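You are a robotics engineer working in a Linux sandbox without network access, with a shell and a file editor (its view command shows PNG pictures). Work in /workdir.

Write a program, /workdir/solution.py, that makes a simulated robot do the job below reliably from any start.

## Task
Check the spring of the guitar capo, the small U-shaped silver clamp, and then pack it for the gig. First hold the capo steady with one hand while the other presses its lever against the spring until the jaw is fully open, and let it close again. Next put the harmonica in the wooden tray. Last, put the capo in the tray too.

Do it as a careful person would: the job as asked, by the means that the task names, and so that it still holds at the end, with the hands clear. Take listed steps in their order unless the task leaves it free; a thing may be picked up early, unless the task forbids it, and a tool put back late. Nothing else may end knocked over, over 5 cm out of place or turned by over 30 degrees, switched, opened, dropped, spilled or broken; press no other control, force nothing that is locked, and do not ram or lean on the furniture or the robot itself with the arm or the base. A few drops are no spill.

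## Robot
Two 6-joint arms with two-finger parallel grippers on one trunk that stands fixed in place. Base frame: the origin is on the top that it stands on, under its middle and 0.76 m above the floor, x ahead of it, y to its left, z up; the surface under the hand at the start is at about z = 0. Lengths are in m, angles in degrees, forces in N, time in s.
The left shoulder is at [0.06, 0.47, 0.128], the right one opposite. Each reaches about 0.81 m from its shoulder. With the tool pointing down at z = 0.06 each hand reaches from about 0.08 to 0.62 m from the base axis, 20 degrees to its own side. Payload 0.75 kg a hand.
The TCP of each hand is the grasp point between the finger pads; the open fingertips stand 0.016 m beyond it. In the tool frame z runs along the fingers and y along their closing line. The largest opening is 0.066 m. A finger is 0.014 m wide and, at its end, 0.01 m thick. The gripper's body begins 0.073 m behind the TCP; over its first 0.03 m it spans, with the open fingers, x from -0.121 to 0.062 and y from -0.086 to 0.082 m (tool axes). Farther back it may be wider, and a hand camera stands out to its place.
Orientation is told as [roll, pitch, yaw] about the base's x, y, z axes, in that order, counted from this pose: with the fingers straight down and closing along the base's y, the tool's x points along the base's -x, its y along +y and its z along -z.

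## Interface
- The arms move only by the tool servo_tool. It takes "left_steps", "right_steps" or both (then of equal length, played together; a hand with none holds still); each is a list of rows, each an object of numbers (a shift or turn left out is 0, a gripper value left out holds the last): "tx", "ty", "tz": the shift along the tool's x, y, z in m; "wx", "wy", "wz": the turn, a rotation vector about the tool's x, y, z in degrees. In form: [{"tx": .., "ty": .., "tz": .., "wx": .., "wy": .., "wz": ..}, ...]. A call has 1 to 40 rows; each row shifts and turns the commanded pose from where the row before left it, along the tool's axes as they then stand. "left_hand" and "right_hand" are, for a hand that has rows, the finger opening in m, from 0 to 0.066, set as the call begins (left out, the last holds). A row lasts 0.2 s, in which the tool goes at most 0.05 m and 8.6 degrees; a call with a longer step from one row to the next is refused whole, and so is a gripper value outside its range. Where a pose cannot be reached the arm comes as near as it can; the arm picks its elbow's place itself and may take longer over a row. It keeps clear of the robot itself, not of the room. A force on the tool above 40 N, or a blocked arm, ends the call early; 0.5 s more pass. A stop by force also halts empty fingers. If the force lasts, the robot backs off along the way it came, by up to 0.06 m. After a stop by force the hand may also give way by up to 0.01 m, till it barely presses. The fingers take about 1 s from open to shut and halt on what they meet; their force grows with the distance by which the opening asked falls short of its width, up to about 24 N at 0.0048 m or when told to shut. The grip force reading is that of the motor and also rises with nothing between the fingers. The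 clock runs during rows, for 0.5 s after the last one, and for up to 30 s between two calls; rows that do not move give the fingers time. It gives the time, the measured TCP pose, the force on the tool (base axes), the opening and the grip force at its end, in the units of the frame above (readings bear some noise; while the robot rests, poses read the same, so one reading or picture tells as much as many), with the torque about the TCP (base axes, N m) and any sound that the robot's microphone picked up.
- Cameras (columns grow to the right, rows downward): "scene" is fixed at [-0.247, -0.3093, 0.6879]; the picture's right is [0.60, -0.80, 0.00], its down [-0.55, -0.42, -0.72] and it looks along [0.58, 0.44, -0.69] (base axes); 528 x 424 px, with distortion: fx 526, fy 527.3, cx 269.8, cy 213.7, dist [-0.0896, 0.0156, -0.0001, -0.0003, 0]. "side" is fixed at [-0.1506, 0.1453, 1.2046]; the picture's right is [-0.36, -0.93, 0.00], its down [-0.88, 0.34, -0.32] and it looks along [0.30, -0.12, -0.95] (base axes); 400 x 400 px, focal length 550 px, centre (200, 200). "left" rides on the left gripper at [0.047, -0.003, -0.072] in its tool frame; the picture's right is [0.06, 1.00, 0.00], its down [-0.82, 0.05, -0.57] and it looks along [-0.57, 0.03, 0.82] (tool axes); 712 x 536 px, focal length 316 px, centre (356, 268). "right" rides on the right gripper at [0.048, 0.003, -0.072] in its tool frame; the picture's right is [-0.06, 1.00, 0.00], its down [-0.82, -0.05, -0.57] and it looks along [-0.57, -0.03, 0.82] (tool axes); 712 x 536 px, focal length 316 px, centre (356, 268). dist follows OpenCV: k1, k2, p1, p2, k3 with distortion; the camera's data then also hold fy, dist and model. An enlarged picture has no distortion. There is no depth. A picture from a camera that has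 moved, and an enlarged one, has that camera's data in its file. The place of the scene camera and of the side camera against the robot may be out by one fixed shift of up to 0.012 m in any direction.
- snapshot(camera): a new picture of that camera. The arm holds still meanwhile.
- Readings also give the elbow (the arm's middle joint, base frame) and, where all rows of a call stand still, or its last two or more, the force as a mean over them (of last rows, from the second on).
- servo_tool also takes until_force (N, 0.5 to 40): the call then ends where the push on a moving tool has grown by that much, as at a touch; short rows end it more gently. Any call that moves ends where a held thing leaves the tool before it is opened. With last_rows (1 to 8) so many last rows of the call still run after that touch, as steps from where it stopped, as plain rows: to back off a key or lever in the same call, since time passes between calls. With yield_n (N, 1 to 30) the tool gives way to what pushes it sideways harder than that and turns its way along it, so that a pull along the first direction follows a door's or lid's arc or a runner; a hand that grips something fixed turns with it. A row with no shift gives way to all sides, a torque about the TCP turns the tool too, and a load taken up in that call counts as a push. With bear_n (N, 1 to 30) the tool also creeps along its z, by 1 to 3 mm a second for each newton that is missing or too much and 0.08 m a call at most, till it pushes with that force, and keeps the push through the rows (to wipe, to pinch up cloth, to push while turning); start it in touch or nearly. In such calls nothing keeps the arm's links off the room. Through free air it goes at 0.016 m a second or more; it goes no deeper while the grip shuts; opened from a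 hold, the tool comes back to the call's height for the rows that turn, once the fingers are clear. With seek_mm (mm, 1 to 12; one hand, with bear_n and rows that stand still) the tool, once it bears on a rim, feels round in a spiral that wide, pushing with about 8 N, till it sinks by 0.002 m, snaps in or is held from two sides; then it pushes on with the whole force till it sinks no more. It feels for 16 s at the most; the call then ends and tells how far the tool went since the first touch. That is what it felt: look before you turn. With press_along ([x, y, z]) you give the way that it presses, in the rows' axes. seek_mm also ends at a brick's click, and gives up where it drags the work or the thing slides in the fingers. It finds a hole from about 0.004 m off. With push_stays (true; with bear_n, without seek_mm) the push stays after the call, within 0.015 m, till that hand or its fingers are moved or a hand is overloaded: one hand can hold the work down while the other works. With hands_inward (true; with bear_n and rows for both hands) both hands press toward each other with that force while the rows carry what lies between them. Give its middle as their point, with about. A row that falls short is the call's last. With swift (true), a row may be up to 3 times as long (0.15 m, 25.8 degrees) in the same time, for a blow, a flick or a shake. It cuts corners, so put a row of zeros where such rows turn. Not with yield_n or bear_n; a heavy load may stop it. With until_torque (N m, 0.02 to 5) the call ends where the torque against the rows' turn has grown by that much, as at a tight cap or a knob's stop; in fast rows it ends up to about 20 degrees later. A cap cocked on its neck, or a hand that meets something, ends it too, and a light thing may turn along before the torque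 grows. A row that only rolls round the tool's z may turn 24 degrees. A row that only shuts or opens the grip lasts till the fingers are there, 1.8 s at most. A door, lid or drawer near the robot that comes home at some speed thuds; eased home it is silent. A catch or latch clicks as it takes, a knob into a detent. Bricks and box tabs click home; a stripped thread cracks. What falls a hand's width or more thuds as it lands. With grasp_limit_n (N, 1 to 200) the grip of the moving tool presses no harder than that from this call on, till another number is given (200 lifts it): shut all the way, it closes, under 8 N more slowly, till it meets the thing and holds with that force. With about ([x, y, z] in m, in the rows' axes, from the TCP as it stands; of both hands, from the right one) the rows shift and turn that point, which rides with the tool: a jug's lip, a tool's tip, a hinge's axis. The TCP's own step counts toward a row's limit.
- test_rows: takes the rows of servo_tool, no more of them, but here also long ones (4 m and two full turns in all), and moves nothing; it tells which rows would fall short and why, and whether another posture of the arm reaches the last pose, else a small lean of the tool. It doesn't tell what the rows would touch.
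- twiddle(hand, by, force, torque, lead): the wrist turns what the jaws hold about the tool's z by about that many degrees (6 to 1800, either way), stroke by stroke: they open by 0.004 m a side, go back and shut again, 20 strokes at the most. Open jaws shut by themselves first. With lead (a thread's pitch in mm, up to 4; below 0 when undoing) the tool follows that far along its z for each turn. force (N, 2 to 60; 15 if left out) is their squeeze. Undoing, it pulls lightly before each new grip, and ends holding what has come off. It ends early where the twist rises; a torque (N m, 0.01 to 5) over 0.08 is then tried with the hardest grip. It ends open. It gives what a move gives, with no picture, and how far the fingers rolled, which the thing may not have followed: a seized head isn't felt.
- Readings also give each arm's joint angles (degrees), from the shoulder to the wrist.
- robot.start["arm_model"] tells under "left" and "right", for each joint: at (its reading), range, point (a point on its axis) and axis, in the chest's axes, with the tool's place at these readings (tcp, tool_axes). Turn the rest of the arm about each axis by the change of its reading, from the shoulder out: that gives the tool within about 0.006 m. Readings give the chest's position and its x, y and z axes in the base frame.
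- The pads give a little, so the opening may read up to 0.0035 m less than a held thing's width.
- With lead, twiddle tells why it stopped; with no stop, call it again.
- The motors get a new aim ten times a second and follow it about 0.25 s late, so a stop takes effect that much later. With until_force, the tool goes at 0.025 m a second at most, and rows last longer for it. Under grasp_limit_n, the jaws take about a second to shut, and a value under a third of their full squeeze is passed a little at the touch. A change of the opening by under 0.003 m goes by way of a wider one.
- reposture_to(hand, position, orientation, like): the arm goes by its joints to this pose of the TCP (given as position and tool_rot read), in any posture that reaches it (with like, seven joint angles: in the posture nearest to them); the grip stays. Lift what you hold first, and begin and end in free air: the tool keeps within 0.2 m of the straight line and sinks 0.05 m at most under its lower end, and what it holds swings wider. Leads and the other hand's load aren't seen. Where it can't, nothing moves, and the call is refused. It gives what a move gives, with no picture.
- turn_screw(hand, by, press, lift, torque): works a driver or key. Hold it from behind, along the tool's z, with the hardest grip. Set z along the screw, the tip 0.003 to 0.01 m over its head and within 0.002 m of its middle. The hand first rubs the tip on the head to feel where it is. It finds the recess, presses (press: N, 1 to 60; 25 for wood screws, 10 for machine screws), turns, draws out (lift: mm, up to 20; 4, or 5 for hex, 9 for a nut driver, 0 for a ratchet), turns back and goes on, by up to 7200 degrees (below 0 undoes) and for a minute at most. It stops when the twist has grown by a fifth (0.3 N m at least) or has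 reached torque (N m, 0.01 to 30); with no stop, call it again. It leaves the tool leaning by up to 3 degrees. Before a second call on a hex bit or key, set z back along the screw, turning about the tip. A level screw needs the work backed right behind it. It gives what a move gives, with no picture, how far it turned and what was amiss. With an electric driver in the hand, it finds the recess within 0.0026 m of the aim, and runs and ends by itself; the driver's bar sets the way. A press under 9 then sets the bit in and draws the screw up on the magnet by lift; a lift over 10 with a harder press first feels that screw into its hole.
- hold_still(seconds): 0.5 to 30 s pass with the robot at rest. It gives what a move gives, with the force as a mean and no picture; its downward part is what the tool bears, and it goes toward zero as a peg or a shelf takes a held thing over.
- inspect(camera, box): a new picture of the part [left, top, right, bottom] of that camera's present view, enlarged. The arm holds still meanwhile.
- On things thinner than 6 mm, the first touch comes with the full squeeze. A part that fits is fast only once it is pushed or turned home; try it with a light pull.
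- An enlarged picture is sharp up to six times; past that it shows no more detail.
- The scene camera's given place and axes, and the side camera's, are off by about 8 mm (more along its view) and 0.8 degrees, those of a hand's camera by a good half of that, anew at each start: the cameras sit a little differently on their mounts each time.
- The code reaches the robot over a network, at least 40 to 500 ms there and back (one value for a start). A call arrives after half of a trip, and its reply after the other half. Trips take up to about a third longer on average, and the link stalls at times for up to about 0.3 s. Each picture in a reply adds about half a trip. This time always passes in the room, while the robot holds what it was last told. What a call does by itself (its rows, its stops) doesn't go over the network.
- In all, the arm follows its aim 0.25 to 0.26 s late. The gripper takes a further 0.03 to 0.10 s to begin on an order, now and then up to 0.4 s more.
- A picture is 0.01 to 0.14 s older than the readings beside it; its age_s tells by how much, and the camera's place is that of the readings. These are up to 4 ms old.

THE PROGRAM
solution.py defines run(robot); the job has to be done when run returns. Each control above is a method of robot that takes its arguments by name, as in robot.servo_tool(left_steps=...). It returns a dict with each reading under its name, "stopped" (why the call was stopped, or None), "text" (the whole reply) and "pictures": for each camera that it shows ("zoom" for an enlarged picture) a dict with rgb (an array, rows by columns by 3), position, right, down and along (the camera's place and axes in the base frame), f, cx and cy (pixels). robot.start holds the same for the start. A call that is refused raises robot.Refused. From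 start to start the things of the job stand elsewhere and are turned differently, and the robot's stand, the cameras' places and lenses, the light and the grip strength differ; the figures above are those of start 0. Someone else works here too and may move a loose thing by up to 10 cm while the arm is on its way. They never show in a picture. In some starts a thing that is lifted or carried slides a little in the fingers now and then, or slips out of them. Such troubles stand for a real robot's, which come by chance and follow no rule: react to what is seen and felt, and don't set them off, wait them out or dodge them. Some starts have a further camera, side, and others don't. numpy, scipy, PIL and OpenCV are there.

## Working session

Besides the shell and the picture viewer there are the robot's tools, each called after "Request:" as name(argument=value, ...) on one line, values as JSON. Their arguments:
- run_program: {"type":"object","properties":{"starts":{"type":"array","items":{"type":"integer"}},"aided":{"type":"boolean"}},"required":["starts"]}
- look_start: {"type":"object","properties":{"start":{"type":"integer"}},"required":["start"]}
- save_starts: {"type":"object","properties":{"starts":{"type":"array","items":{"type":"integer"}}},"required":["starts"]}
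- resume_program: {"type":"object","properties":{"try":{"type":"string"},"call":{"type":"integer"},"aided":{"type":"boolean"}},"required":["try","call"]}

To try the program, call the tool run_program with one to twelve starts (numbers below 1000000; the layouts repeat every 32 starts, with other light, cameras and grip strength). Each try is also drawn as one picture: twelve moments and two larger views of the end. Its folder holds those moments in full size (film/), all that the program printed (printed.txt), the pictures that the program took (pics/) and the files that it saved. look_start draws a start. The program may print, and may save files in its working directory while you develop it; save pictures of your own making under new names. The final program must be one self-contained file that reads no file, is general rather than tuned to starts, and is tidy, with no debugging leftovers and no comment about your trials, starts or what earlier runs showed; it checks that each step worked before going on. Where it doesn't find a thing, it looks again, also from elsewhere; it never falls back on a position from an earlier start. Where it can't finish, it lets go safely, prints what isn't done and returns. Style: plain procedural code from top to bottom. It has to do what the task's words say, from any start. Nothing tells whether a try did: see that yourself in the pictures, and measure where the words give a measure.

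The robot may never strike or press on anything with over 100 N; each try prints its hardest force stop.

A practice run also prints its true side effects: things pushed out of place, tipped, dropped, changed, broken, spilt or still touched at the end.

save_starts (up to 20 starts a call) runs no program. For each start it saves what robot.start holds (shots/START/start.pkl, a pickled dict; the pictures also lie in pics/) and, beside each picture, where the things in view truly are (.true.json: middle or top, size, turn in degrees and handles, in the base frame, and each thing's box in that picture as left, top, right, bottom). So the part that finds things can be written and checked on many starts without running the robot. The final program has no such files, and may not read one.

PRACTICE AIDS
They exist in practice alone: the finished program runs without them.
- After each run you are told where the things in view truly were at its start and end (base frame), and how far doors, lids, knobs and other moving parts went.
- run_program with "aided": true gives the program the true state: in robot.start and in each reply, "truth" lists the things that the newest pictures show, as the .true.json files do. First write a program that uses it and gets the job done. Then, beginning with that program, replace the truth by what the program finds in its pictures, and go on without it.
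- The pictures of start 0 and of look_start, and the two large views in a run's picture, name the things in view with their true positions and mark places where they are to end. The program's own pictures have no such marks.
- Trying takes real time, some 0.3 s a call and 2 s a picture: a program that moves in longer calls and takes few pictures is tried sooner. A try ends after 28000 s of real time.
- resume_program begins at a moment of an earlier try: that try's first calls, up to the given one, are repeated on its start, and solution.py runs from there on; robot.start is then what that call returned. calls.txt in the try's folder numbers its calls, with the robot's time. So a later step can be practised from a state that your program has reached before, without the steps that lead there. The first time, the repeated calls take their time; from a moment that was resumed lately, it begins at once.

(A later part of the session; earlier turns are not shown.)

```bash
cd /workdir && wc -l dev/*.py && cat dev/motion.py
```

```text
   42 dev/base.py
   65 dev/dbg.py
  137 dev/find.py
  235 dev/job.py
   45 dev/kin.py
   87 dev/models.py
  205 dev/motion.py
   15 dev/p1.py
   35 dev/p2.py
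   16 dev/p3.py
   29 dev/p4.py
   61 dev/p5.py
   30 dev/p6.py
   47 dev/p7.py
  153 dev/pick.py
   95 dev/vision.py
 1297 total
import cv2
import numpy as np
from scipy.ndimage import gaussian_filter1d, minimum_filter1d
from scipy.spatial.transform import Rotation

# ---------------------------------------------------------------- frames

TOOL_DOWN = np.diag([-1.0, 1.0, -1.0])


def frame(place=(0, 0, 0), turn=(0, 0, 0)):
    """A 4 x 4 pose from a place and [roll, pitch, yaw] in degrees."""
    pose = np.eye(4)
    pose[:3, :3] = Rotation.from_euler("xyz", turn, degrees=True).as_matrix()
    pose[:3, 3] = place
    return pose


def tool_frame(place, turn):
    """A tool pose; with no turn the fingers point straight down."""
    pose = frame(place, turn)
    pose[:3, :3] = pose[:3, :3] @ TOOL_DOWN
    return pose


def twist(vector):
    """The pose change for a shift (m) and a rotation vector (rad)."""
    pose = np.eye(4)
    pose[:3, :3] = cv2.Rodrigues(np.array(vector[3:6], float))[0]
    pose[:3, 3] = vector[:3]
    return pose


def untwist(pose):
    return np.r_[pose[:3, 3], Rotation.from_matrix(pose[:3, :3]).as_rotvec()]


def apply(pose, points):
    return np.asarray(points, float) @ pose[:3, :3].T + pose[:3, 3]


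def shifted(pose, shift):
    return frame(shift) @ pose


def turned(pose, point, rotation):
    """A pose turned about a point by a rotation vector (rad)."""
    return frame(point) @ twist(np.r_[0, 0, 0, rotation]) @ frame(-point) @ pose


def heading(pose):
    return np.degrees(np.arctan2(pose[1, 0], pose[0, 0]))


inv = np.linalg.inv

# ---------------------------------------------------------------- arms

JOINTS = [0, 1, 3, 4, 5, 6]
WRIST = np.array([0.0, 0.0, -0.2])  # where the wrist's axes meet, in tool axes
# How far (degrees) a joint's command must lead it to overcome friction, either way.
LEAD_UP = np.array([0.12, 0.65, 0.30, 0.08, 0.08, 0.08])
LEAD_DOWN = np.array([-0.14, -1.35, -0.30, -0.08, -0.18, -0.08])

state = {}


def set_up(robot):
    state.clear()
    state.update(robot=robot, readings=robot.start)
    chest = np.array(robot.start["chest position"])
    for hand in ("left", "right"):
        model = robot.start["arm_model"][hand]
        axes = np.array(model["axis"])[JOINTS]
        home = frame(chest + model["tcp"])
        home[:3, :3] = Rotation.from_matrix(np.transpose(model["tool_axes"])).as_matrix()
        state[hand] = dict(
            at=np.array(model["at"])[JOINTS],
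            points=np.array(model["point"])[JOINTS] + chest, home=home,
            axes=axes / np.linalg.norm(axes, axis=1, keepdims=True), thing=None)
        state[hand]["command"] = joints(hand)


def reading(hand, name):
    return state["readings"][hand + "_" + name]


def tool(hand):
    return tool_frame(reading(hand, "position"), reading(hand, "tool_rot"))


def forward(hand, angles):
    """The tool pose and the Jacobian at these joint angles."""
    arm, pose, axes, points = state[hand], np.eye(4), [], []
    for axis, point, turn in zip(arm["axes"], arm["points"], np.radians(angles - arm["at"])):
        axes.append(pose[:3, :3] @ axis)
        points.append(apply(pose, point))
        link = twist(np.r_[0, 0, 0, axis * turn])
        link[:3, 3] = point - link[:3, :3] @ point
        pose = pose @ link
    pose = pose @ arm["home"]
    return pose, np.c_[np.cross(axes, pose[:3, 3] - np.array(points)), axes].T


def inverse(hand, goal, angles):
    """The joint angles near the given ones that bring the tool nearest to the goal."""
    angles = np.array(angles, float)
    for _ in range(40):
        pose, jacobian = forward(hand, angles)
        error = np.r_[goal[:3, 3] - pose[:3, 3], untwist(goal @ inv(pose))[3:]]
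        if np.abs(error).max() < 3e-5:
            break
        step = np.degrees(np.linalg.solve(jacobian.T @ jacobian + 1e-5 * np.eye(6), jacobian.T @ error))
        angles += step * min(1.0, 15 / np.abs(step).max())
    return angles


def joints(hand):
    return inverse(hand, tool(hand), np.array(reading(hand, "joint angles"))[JOINTS])


def posture(hand, goal):
    """The joint angles for a goal, with the wrist's roll taken within its own range."""
    seeds = [np.r_[joints(hand)[:5], roll] for roll in range(-165, 180, 30)]
    seed = max(seeds, key=lambda angles: np.sum(forward(hand, angles)[0][:3, :3] * goal[:3, :3]))
    angles = inverse(hand, goal, seed)
    angles[5] = (angles[5] + 180) % 360 - 180
    return angles


def send(paths, opening=None):
    """Play joint commands, for one hand or both, as tool rows; False if the robot stopped on the way."""
    steps = {}
    for hand, commands in paths.items():
        poses = [forward(hand, angles)[0] for angles in [state[hand]["command"]] + commands]
        steps[hand] = np.array([untwist(inv(a) @ b) for a, b in zip(poses, poses[1:])]) * np.repeat([1, 180 / np.pi], 3)
    lengths = [np.linalg.norm(rows.reshape(-1, 2, 3), axis=2) / [0.045, 8] for rows in steps.values()]
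    parts = np.max(lengths, axis=(0, 2)).astype(int) + 1
    for first in range(0, parts.sum(), 40):
        order = {}
        for hand, rows in steps.items():
            rows = np.repeat(rows / parts[:, None], parts, axis=0)[first:first + 40].tolist()
            order[hand + "_steps"] = [dict(zip(("tx", "ty", "tz", "wx", "wy", "wz"), row)) for row in rows]
            if opening is not None:
                order[hand + "_hand"] = float(opening)
        state["readings"] = state["robot"].servo_tool(**order)
        if state["readings"]["stopped"]:
            break
    for hand, commands in paths.items():
        state[hand]["command"] = joints(hand) if state["readings"]["stopped"] else commands[-1]
    return not state["readings"]["stopped"]


def move(hand, goal, stride=0.025, opening=None):
    """Move the TCP in a straight line, each joint's command leading it by its friction."""
    arm, begin = state[hand], tool(hand)
    first, last = joints(hand), posture(hand, goal)
    span = max(np.linalg.norm(goal[:3, 3] - begin[:3, 3]) / stride, np.abs(last - first).max() / 6,
               np.degrees(np.linalg.norm(untwist(inv(begin) @ goal)[3:])) / 6)
    count = int(1.3 * span) + 2
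    angles, lead, commands = first, arm["command"] - first, []
    low, high = np.minimum(lead, LEAD_DOWN), np.maximum(lead, LEAD_UP)
    for part in np.arange(1, count + 1) / count:
        part = part - 0.3 * np.sin(2 * np.pi * part) / (2 * np.pi)
        pose = forward(hand, first + part * (last - first))[0]
        pose[:3, 3] = begin[:3, 3] + part * (goal[:3, 3] - begin[:3, 3])
        ahead = inverse(hand, pose, angles)
        lead = np.clip(lead + 15 * (ahead - angles), low, high)
        angles = ahead
        commands.append(angles + lead)
    arrived = send({hand: commands + commands[-1:] * 2}, opening)
    if arrived:
        now = joints(hand)
        lead = np.where(np.abs(now - first) > 0.5, lead, arm["command"] - now)
        arm["command"] = now + np.clip(lead, LEAD_DOWN, LEAD_UP)
    return arrived


def settle(hand, goal, within, stride=0.025, opening=None, tries=5):
    """Move to a goal, and correct until the readings show the tool there; False if the robot stopped."""
    for _ in range(tries):
        if not move(hand, goal, stride, opening):
            return False
        if np.linalg.norm(tool(hand)[:3, 3] - goal[:3, 3]) < within:
            break
    return True


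def set_fingers(hand, opening):
    send({hand: [state[hand]["command"]] * 7}, opening)
    return reading(hand, "opening")


def within_reach(hand, goal):
    """The goal, leaned outward about the fingertips and rolled back as far as the arm's limits demand."""
    shoulder, tip = state[hand]["points"][1], apply(goal, TIP)
    axis = np.cross(tip - shoulder, [0, 0, 1])
    for lean in np.radians(np.arange(0, 50)):
        pose = turned(goal, tip, lean * axis / np.linalg.norm(axis))
        if np.linalg.norm(apply(pose, WRIST) - shoulder) < 0.588:
            break
    angles, roll = posture(hand, pose), joints(hand)[5]
    if abs(angles[5]) > 175 and abs(roll) > 165:
        angles[5] = roll * 2
    return forward(hand, np.r_[angles[:5], np.clip(angles[5], -171, 171)])[0]
```

```bash
cd /workdir && cat dev/vision.py dev/models.py dev/find.py
```

```text
# ---------------------------------------------------------------- pictures

GREY = np.array([1.0, -0.7, -0.3])  # on log RGB: low on metal, rubber and plastic, high on the table


def view_of(picture, correction=np.eye(4)):
    """A picture as log colours, with its camera's pose and a mask of the pixels to trust."""
    camera = frame(picture["position"])
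    camera[:3, :3] = Rotation.from_matrix(np.c_[picture["right"], picture["down"], picture["along"]]).as_matrix()
    colours = np.log(cv2.GaussianBlur(picture["rgb"].astype(np.float32), (0, 0), 0.7) + 6)
    return dict(camera=camera @ correction, f=picture["f"], centre=np.array([picture["cx"], picture["cy"]]) - 0.5,
                colours=colours, clear=np.ones(colours.shape[:2], np.float32))


def project(view, points):
    local = apply(inv(view["camera"]), points)
    return view["centre"] + view["f"] * local[..., :2] / np.maximum(local[..., 2:], 0.004)


def sample(image, pixels):
    flat = np.clip(pixels, -1e4, 1e4).reshape(len(pixels), -1, 2).astype(np.float32)
    values = cv2.remap(image, flat, None, cv2.INTER_LINEAR)
    return values.reshape(pixels.shape[:-1] + image.shape[2:])


def split(begin, end, outward, weight, length):
    """Cut an edge into pieces: rows of middle, half extent, outward direction and weights."""
    count = max(1, int(round(np.linalg.norm(end - begin) / length)))
    return [np.r_[begin + (end - begin) * (i + 0.5) / count, (end - begin) / count / 2, outward, weight]
            for i in range(count)]


def evidence(view, pose, pieces, tint, blur, reach):
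    """How much each piece of edge looks like one, at offsets (pixels) across its predicted place."""
    middle = project(view, apply(pose, pieces[:, :3]))
    half = project(view, apply(pose, pieces[:, :3] + pieces[:, 3:6])) - middle
    across = half[:, ::-1] * [1, -1] / (np.linalg.norm(half, axis=1, keepdims=True) + 1e-9)
    outward = project(view, apply(pose, pieces[:, :3] + 0.001 * pieces[:, 6:9])) - middle
    across *= np.where(np.sum(across * outward, axis=1, keepdims=True) < 0, -1, 1)
    offsets = np.arange(-reach, reach + 0.25, 0.5)
    pixels = (middle[:, None, None] + offsets[:, None, None] * across[:, None, None]
              + np.linspace(-0.85, 0.85, 7)[:, None] * half[:, None, None])
    profile = sample(view["colours"], pixels).mean(axis=2)
    clear = minimum_filter1d(sample(view["clear"], pixels).min(axis=2), int(4 * blur) + 3, axis=1) > 0.99
    step = gaussian_filter1d(profile, 2 * blur, axis=1, order=1, mode="nearest") * 2 * np.hypot(blur, 1) * 2.5
    light = step.mean(axis=2) / 0.25
    if tint is None:
        strength = (pieces[:, 9:10] + pieces[:, 10:11]) * np.minimum(np.log1p((step @ GREY / 0.06) ** 2 + light ** 2), 2)
    else:
        strength = pieces[:, 9:10] * np.log1p(np.maximum(step @ tint / 0.06, 0) ** 2) + pieces[:, 10:11] * np.log1p(light ** 2)
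    return strength, clear, middle, across


def fit(view, edges, pose, spread, tint, blurs, bend=0.0):
    """Fit a model's edges to a picture, from coarse to fine.

    edges(eye, bend) lists the pieces seen from a point. spread is how far the model may be from the
    given pose (shift, rotation, own joint), and blurs the scales (m) to work at. Gives the pose, the
    joint's angle, the share of visible edges that match, and the share of edges that are visible."""
    random = np.random.default_rng(0)
    spread, change = np.array(spread, float), np.zeros(7)
    for stage, blur in enumerate(blurs):
        here, angle = pose @ twist(change), bend + change[6]
        eye = apply(inv(here), view["camera"][:3, 3])
        pieces = edges(eye, angle)
        blur = max(0.6, blur * view["f"] / np.linalg.norm(eye - pieces[:, :3].mean(axis=0)))
        reach = int(6 * blur + 4)
        strength, clear, middle, across = evidence(view, here, pieces, tint, blur, reach)
        if not clear[:, 2 * reach].any():
            return here, angle, 0.0, 0.0
        table = np.where(clear, strength, 0.6 * strength[:, 2 * reach][clear[:, 2 * reach]].mean())
        table[~clear[:, 2 * reach]] = 0
        table[:, [0, -1]] = 0
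        points = [apply(pose @ twist(change + 1e-4 * np.eye(7)[k]), pieces[:, :3]) for k in range(6)]
        points.append(apply(here, pieces[:, :3] + 1e-4 * pieces[:, 11:14] if pieces.shape[1] > 11 else pieces[:, :3]))
        slope = np.sum((project(view, np.array(points)) - middle) * across, axis=2) / 1e-4
        seen = slope[:, clear[:, 2 * reach]]
        scatter = inv(seen @ seen.T / seen.shape[1] / (1.2 * blur) ** 2 + np.diag(spread ** -2))
        mean = np.zeros(7)
        for _ in range(7):
            trials = mean + random.standard_normal((1000, 7)) @ np.linalg.cholesky(scatter).T
            index = np.clip(np.rint(2 * (trials @ slope + reach)).astype(int), 0, 4 * reach)
            scores = table[np.arange(len(table)), index].sum(axis=1) - (((change + trials) / spread) ** 2).sum(axis=1)
            best = trials[np.argsort(-scores)[:60]]
            scatter = 0.75 * (best - mean).T @ (best - mean) / len(best) + 0.25 * scatter
            mean = best.mean(axis=0)
        change += mean
    here, angle = pose @ twist(change), bend + change[6]
    pieces = edges(apply(inv(here), view["camera"][:3, 3]), angle)
    strength, clear, _, _ = evidence(view, here, pieces, tint, blur, reach)
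    weight, clear = pieces[:, 9:11].sum(axis=1), clear[:, 2 * reach]
    near = strength[:, 2 * reach - 2:2 * reach + 3].max(axis=1)
    match = np.minimum(near, weight) @ clear / max(weight @ clear, 1e-9)
    return here, angle, match, weight @ clear / weight.sum()

# ---------------------------------------------------------------- shapes

TIP = np.array([0.0036, 0.0, 0.0165])  # the middle of a fingertip's edge, in tool axes, with the hand shut


def finger_corners(opening, side):
    """A wedge-shaped finger: back, pad's near side, tip's two corners, pad's far side."""
    corners = [[0.0111, 0.014, -0.03], [0.0111, 0.0028, -0.03], [0.0051, 0, 0], [-0.0051, 0, 0], [-0.0222, 0.0046, -0.05]]
    return TIP + (np.array(corners) + [0, opening / 2, 0]) * [1, side, 1]


def finger_edges(opening):
    pieces = []
    for side in (-1, 1):
        back, pad, near, far, root = finger_corners(opening, side)
        pieces += split(back, near, [0, side, 0], [0.6, 0.4], 0.005) + split(pad, near, [0, side, 0], [0.3, 0.4], 0.005)
        pieces += split(near, far, [0, 0, 1], [1.5, 1.5], 0.0033) + split(far, root, [-1, 0, 0], [1, 1], 0.006)
    return np.array(pieces)


def block(x, y, z, moves=False):
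    """A box from its spans in mm; moves tells whether it turns with the capo's jaw."""
    return np.array([x, y, z]).T / 1000, moves


PIVOT = np.array([0.027, -0.0156, 0.0])
CAPO = dict(name="capo", top=0.0115, tall=0.012, piece=0.006, turns=360, tint=GREY, match=0.68, blocks=[
    block((-32.5, 30.7), (12.3, 19.3), (1.7, 10.3)), block((-31, 25), (9.3, 12.3), (2.2, 9.8)),
    block((25.2, 32.8), (-19.8, 14.5), (1.7, 10.3)),
    block((-22, 24), (-18.6, -12.1), (1.7, 10.3), True), block((-20, 10.5), (-12.1, -9.6), (2.2, 9.8), True)])
HARMONICA = dict(name="harmonica", top=0.014, tall=0.021, piece=0.009, turns=180, tint=GREY, match=0.72, blocks=[
    block((-50.5, 50.5), (-13, 13), (6, 16))])
TRAY = dict(name="tray", top=0.045, tall=0.045, piece=0.018, turns=180, tint=np.array([0.3, -0.9, 0.4]), match=0.58, blocks=[
    block((-100, 100), (-65, -55), (0, 45)), block((-100, 100), (55, 65), (0, 45)),
    block((-100, -90), (-55, 55), (0, 45)), block((90, 100), (-55, 55), (0, 45)),
    block((-91, 91), (-56, 56), (1, 6))])


def jaw_frame(angle):
    return frame(PIVOT) @ twist([0, 0, 0, 0, 0, angle]) @ frame(-PIVOT)


def block_edges(shape, eye, angle):
    """The pieces of a shape's edges that show from a point; those against the background count most."""
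    places = [jaw_frame(angle) if moves else np.eye(4) for _, moves in shape["blocks"]]
    rows = []
    for (span, moves), place in zip(shape["blocks"], places):
        facing = np.array([[-1], [1]]) * (apply(inv(place), eye) - span) > 0
        for axis, one, two in np.ndindex(3, 2, 2):
            a, b = (axis + 1) % 3, (axis + 2) % 3
            if not (facing[one, a] or facing[two, b]):
                continue
            ends, outward = span.copy(), np.zeros(3)
            ends[:, a], ends[:, b] = span[one, a], span[two, b]
            outward[a], outward[b] = 2 * one - 1, 2 * two - 1
            weight = [1.0, 0.6] if outward[2] * eye[2] >= 0 else [0.4, 0.2]
            if facing[one, a] and facing[two, b]:
                outward[2], weight = 0, [0.4, 0.4] if outward[2] else [0.0, 0.1]
            for row in split(*apply(place, ends), place[:3, :3] @ outward, weight, shape["piece"]):
                rows.append(np.r_[row, moves * np.cross([0, 0, 1], row[:3] - PIVOT)])
    rows = np.array(rows)
    hidden = np.zeros(len(rows), bool)
    for (span, _), place in zip(shape["blocks"], places):
        origin = apply(inv(place), eye)
        rays = apply(inv(place), rows[:, :3] + 0.0003 * (rows[:, 6:9] + [0, 0, 0.5 * np.sign(eye[2])])) - origin
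        passes = (span[:, None] - origin) / (rays + 1e-12)
        enter, leave = passes.min(axis=0).max(axis=1), passes.max(axis=0).min(axis=1)
        hidden |= (enter < leave) & (enter < 1)
        rows[enter < leave, 9] = 0
    return rows[~hidden]


def box_points(span, count):
    return np.stack(np.meshgrid(*np.linspace(*span, count).T), axis=-1).reshape(-1, 3)


def finger_points(opening):
    """Points on the backs of both fingers, in tool axes."""
    return np.array([TIP + [wide * 0.0051 + slope * back, side * (opening / 2 + 0.47 * back), -back]
                     for side in (-1, 1) for wide, slope in ((1, 0.2), (-1, -0.34)) for back in np.arange(0, 0.055, 0.005)])


def clearance(points, pose, spans):
    """How far each set of points stays from some boxes; below zero where it enters one."""
    local = apply(inv(pose), points)
    return np.min([np.maximum(low - local, local - high).max(axis=-1).min(axis=-1) for low, high in spans], axis=0)

# ---------------------------------------------------------------- finding things

LYING = [0.012, 0.012, 0.012, 0.05, 0.05, 0.15, 1e-6]  # how far a thing on the table may be from its guess


def calibrate(hand, picture):
    """Set the hand camera's place so that the fingertips lie where the picture shows them."""
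    view, pieces = view_of(picture), finger_edges(reading(hand, "opening"))
    fits = []
    for shift in np.r_[np.zeros((1, 3)), np.eye(3), -np.eye(3)] * 0.006:
        fits.append(fit(view, lambda eye, angle: pieces, tool(hand) @ frame(shift), [0.005] * 3 + [0.008] * 3 + [1e-6],
                        GREY, [0.0016, 0.0008, 0.0004, 0.0002]))
    pose, _, match, _ = max(fits, key=lambda found: found[2])
    if match > state[hand].get("calibrated", 0):
        state[hand].update(calibrated=match, correction=inv(view["camera"]) @ tool(hand) @ inv(pose) @ view["camera"])


def hand_view(hand, picture):
    """A hand camera's picture with the fingers masked out."""
    view = dict(view_of(picture, state[hand]["correction"]), tip=apply(tool(hand), TIP))
    for side in (-1, 1):
        back, _, near, far, root = finger_corners(reading(hand, "opening"), side)
        outline = [near, far, root + 0.4 * (root - far), back, back + [0.002, side * 0.1, -0.035],
                   root + [0, side * 0.1, -0.02]]
        hull = cv2.convexHull(project(view, apply(tool(hand), outline)).astype(np.int32))
        cv2.fillConvexPoly(view["clear"], hull, 0)
    view["clear"] = cv2.erode(view["clear"], np.ones((5, 5)))
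    return view


def candidates(view, shape, centre, radius, count):
    """Places on the table around a point where the picture looks most like the shape seen from above."""
    cell = shape["piece"] / 4
    pieces = block_edges(shape, np.array([0, 0, 10.0]), 0)
    pieces = pieces[(pieces[:, 9] > 0.5) & (np.abs(pieces[:, 5]) < 1e-6)]
    rim = int(np.abs(pieces[:, :2]).max() / cell) + 2
    size = int(radius / cell) + rim
    grid = np.mgrid[-size:size + 1, -size:size + 1, :1][..., 0].transpose(1, 2, 0) * cell
    found = []
    for yaw in np.arange(0, shape["turns"], 6):
        plane = frame([centre[0], centre[1], shape["top"]], [0, 0, yaw])
        pixels = project(view, apply(plane, grid))
        colours = sample(view["colours"], pixels)
        flat = np.dstack([colours @ shape["tint"] / 0.06, colours.mean(axis=2) / 0.25]).astype(np.float32)
        clear = cv2.erode(sample(view["clear"], pixels), np.ones((5, 5))) > 0.99
        strength = {}
        for axis in (0, 1):
            step = cv2.GaussianBlur(flat, (0, 0), sigmaX=(2.0, 0.8)[axis], sigmaY=(0.8, 2.0)[axis])
            step = 2.5 * np.gradient(step, axis=axis)
            for sign in (-1, 1):
                value = np.log1p(np.maximum(sign * step[..., 0], 0) ** 2) + 0.4 * np.log1p(step[..., 1] ** 2)
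                strength[axis, sign] = cv2.dilate(np.minimum(value, 2.0) * clear, np.ones((2, 2)))
        score = np.zeros((2 * (size - rim) + 1,) * 2, np.float32)
        for piece in pieces:
            axis, (i, j) = int(abs(piece[7]) > abs(piece[6])), rim + np.rint(piece[:2] / cell).astype(int)
            score += strength[axis, int(np.sign(piece[6 + axis]))][i:i + len(score), j:j + len(score)]
        peaks = np.argwhere(score == cv2.dilate(score, np.ones((9, 9))))
        for i, j in peaks[np.argsort(-score[tuple(peaks.T)])[:count]]:
            found.append((score[i, j] / len(pieces), plane @ frame(grid[i + rim, j + rim] - [0, 0, shape["top"]])))
    chosen = []
    for score, pose in sorted(found, key=lambda entry: -entry[0]):
        apart = [untwist(inv(other) @ pose) for other in chosen]
        if len(chosen) < count and all(np.linalg.norm(a[:3]) > 2 * shape["piece"] or 0.4 < abs(a[5]) for a in apart):
            chosen.append(pose)
    return chosen


def wood(view, points):
    """Whether points show in the tray's colour, which is yellower than the table's, and whether they show at all."""
    colours = cv2.GaussianBlur(view["colours"], (0, 0), 1.5)
    red, yellow = colours @ [1, -1, 0], colours @ [-0.75, 1.75, -1]
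    mask = (yellow > np.percentile(yellow[view["clear"] > 0], 20) + 0.125) & (red > 0.05) & (red < 0.55)
    values = sample(np.dstack([mask * view["clear"], view["clear"]]).astype(np.float32), project(view, points))
    return values[..., 0], values[..., 1]


def tray_candidates(view, centre, radius):
    """The poses around a point at which the tray's rim best frames a patch of its colour."""
    cell = 0.005
    size = int(radius / cell)
    grid = np.mgrid[-size - 24:size + 25, -size - 24:size + 25, :1][..., 0].transpose(1, 2, 0) * cell
    planes = [frame([centre[0], centre[1], TRAY["top"]], [0, 0, yaw]) for yaw in np.arange(0, 180, 6)]
    found = []
    for plane, woody, clear in zip(planes, *wood(view, np.array([apply(plane, grid) for plane in planes]))):
        score = (cv2.boxFilter(3 * woody - clear, -1, (27, 41), normalize=False)
                 - cv2.boxFilter(woody, -1, (33, 47), normalize=False))[24:-24, 24:-24]
        i, j = np.unravel_index(score.argmax(), score.shape)
        found.append((score[i, j], plane @ frame(grid[i + 24, j + 24] - [0, 0, TRAY["top"]])))
    return [pose for _, pose in sorted(found, key=lambda entry: -entry[0])[:3]]


def is_tray(view, pose):
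    woody, clear = wood(view, apply(pose, box_points(np.array([[-0.095, -0.06, 0.045], [0.095, 0.06, 0.045]]), 20)))
    return woody.sum() > 0.6 * clear.sum()


def refine(view, shape, pose, spread, scales=(0.5, 0.25, 0.12, 0.06), angle=0.0):
    blurs = [scale * shape["piece"] for scale in scales]
    return fit(view, lambda eye, bend: block_edges(shape, eye, bend), pose, spread, shape["tint"], blurs, angle)


def best_fit(view, shape, guesses, spread, scales=(0.5, 0.25, 0.12, 0.06), angles=(0.0,)):
    fits = [refine(view, shape, pose, spread, scales, angle) for pose in guesses for angle in angles]
    return max(fits, key=lambda found: found[2] * min(1, found[3] / 0.5))


def look(hand):
    return hand_view(hand, state["robot"].snapshot(camera=hand)["pictures"][hand])


def look_past(hand):
    """A look with the thing in the hand masked out as well."""
    view = look(hand)
    if state[hand]["thing"]:
        for span, _ in state[hand]["thing"]["blocks"]:
            corners = box_points(span + [[-0.003], [0.003]], 2)
            hull = cv2.convexHull(project(view, apply(tool(hand) @ state[hand]["held"], corners)).astype(np.int32))
            cv2.fillConvexPoly(view["clear"], hull, 0)
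    return view


def level(view, pose):
    """Lay a fitted pose flat. Its tilt is the hand's own; from afar, trust the table's height over the picture's."""
    pose = turned(pose, view["tip"], np.cross(pose[:3, 2], [0, 0, 1]))
    ray = pose[:3, 3] - view["camera"][:3, 3]
    doubt = 1 / (1 + (0.14 / np.linalg.norm(ray)) ** 4)
    return frame(pose[:3, 3] - ray / ray[2] * doubt * pose[2, 3], [0, 0, heading(pose)])


def spot(view, shape, centre, radius, slack=0.0):
    """Where the picture shows the shape lying around a point; None if it does not."""
    guesses = tray_candidates(view, centre, radius) if shape is TRAY else candidates(view, shape, centre, radius, 4)
    pose, _, match, seen = best_fit(view, shape, guesses, LYING)
    if match < shape["match"] - slack or seen < 0.4 or shape is TRAY and not is_tray(view, pose):
        return None
    return level(view, pose)
```

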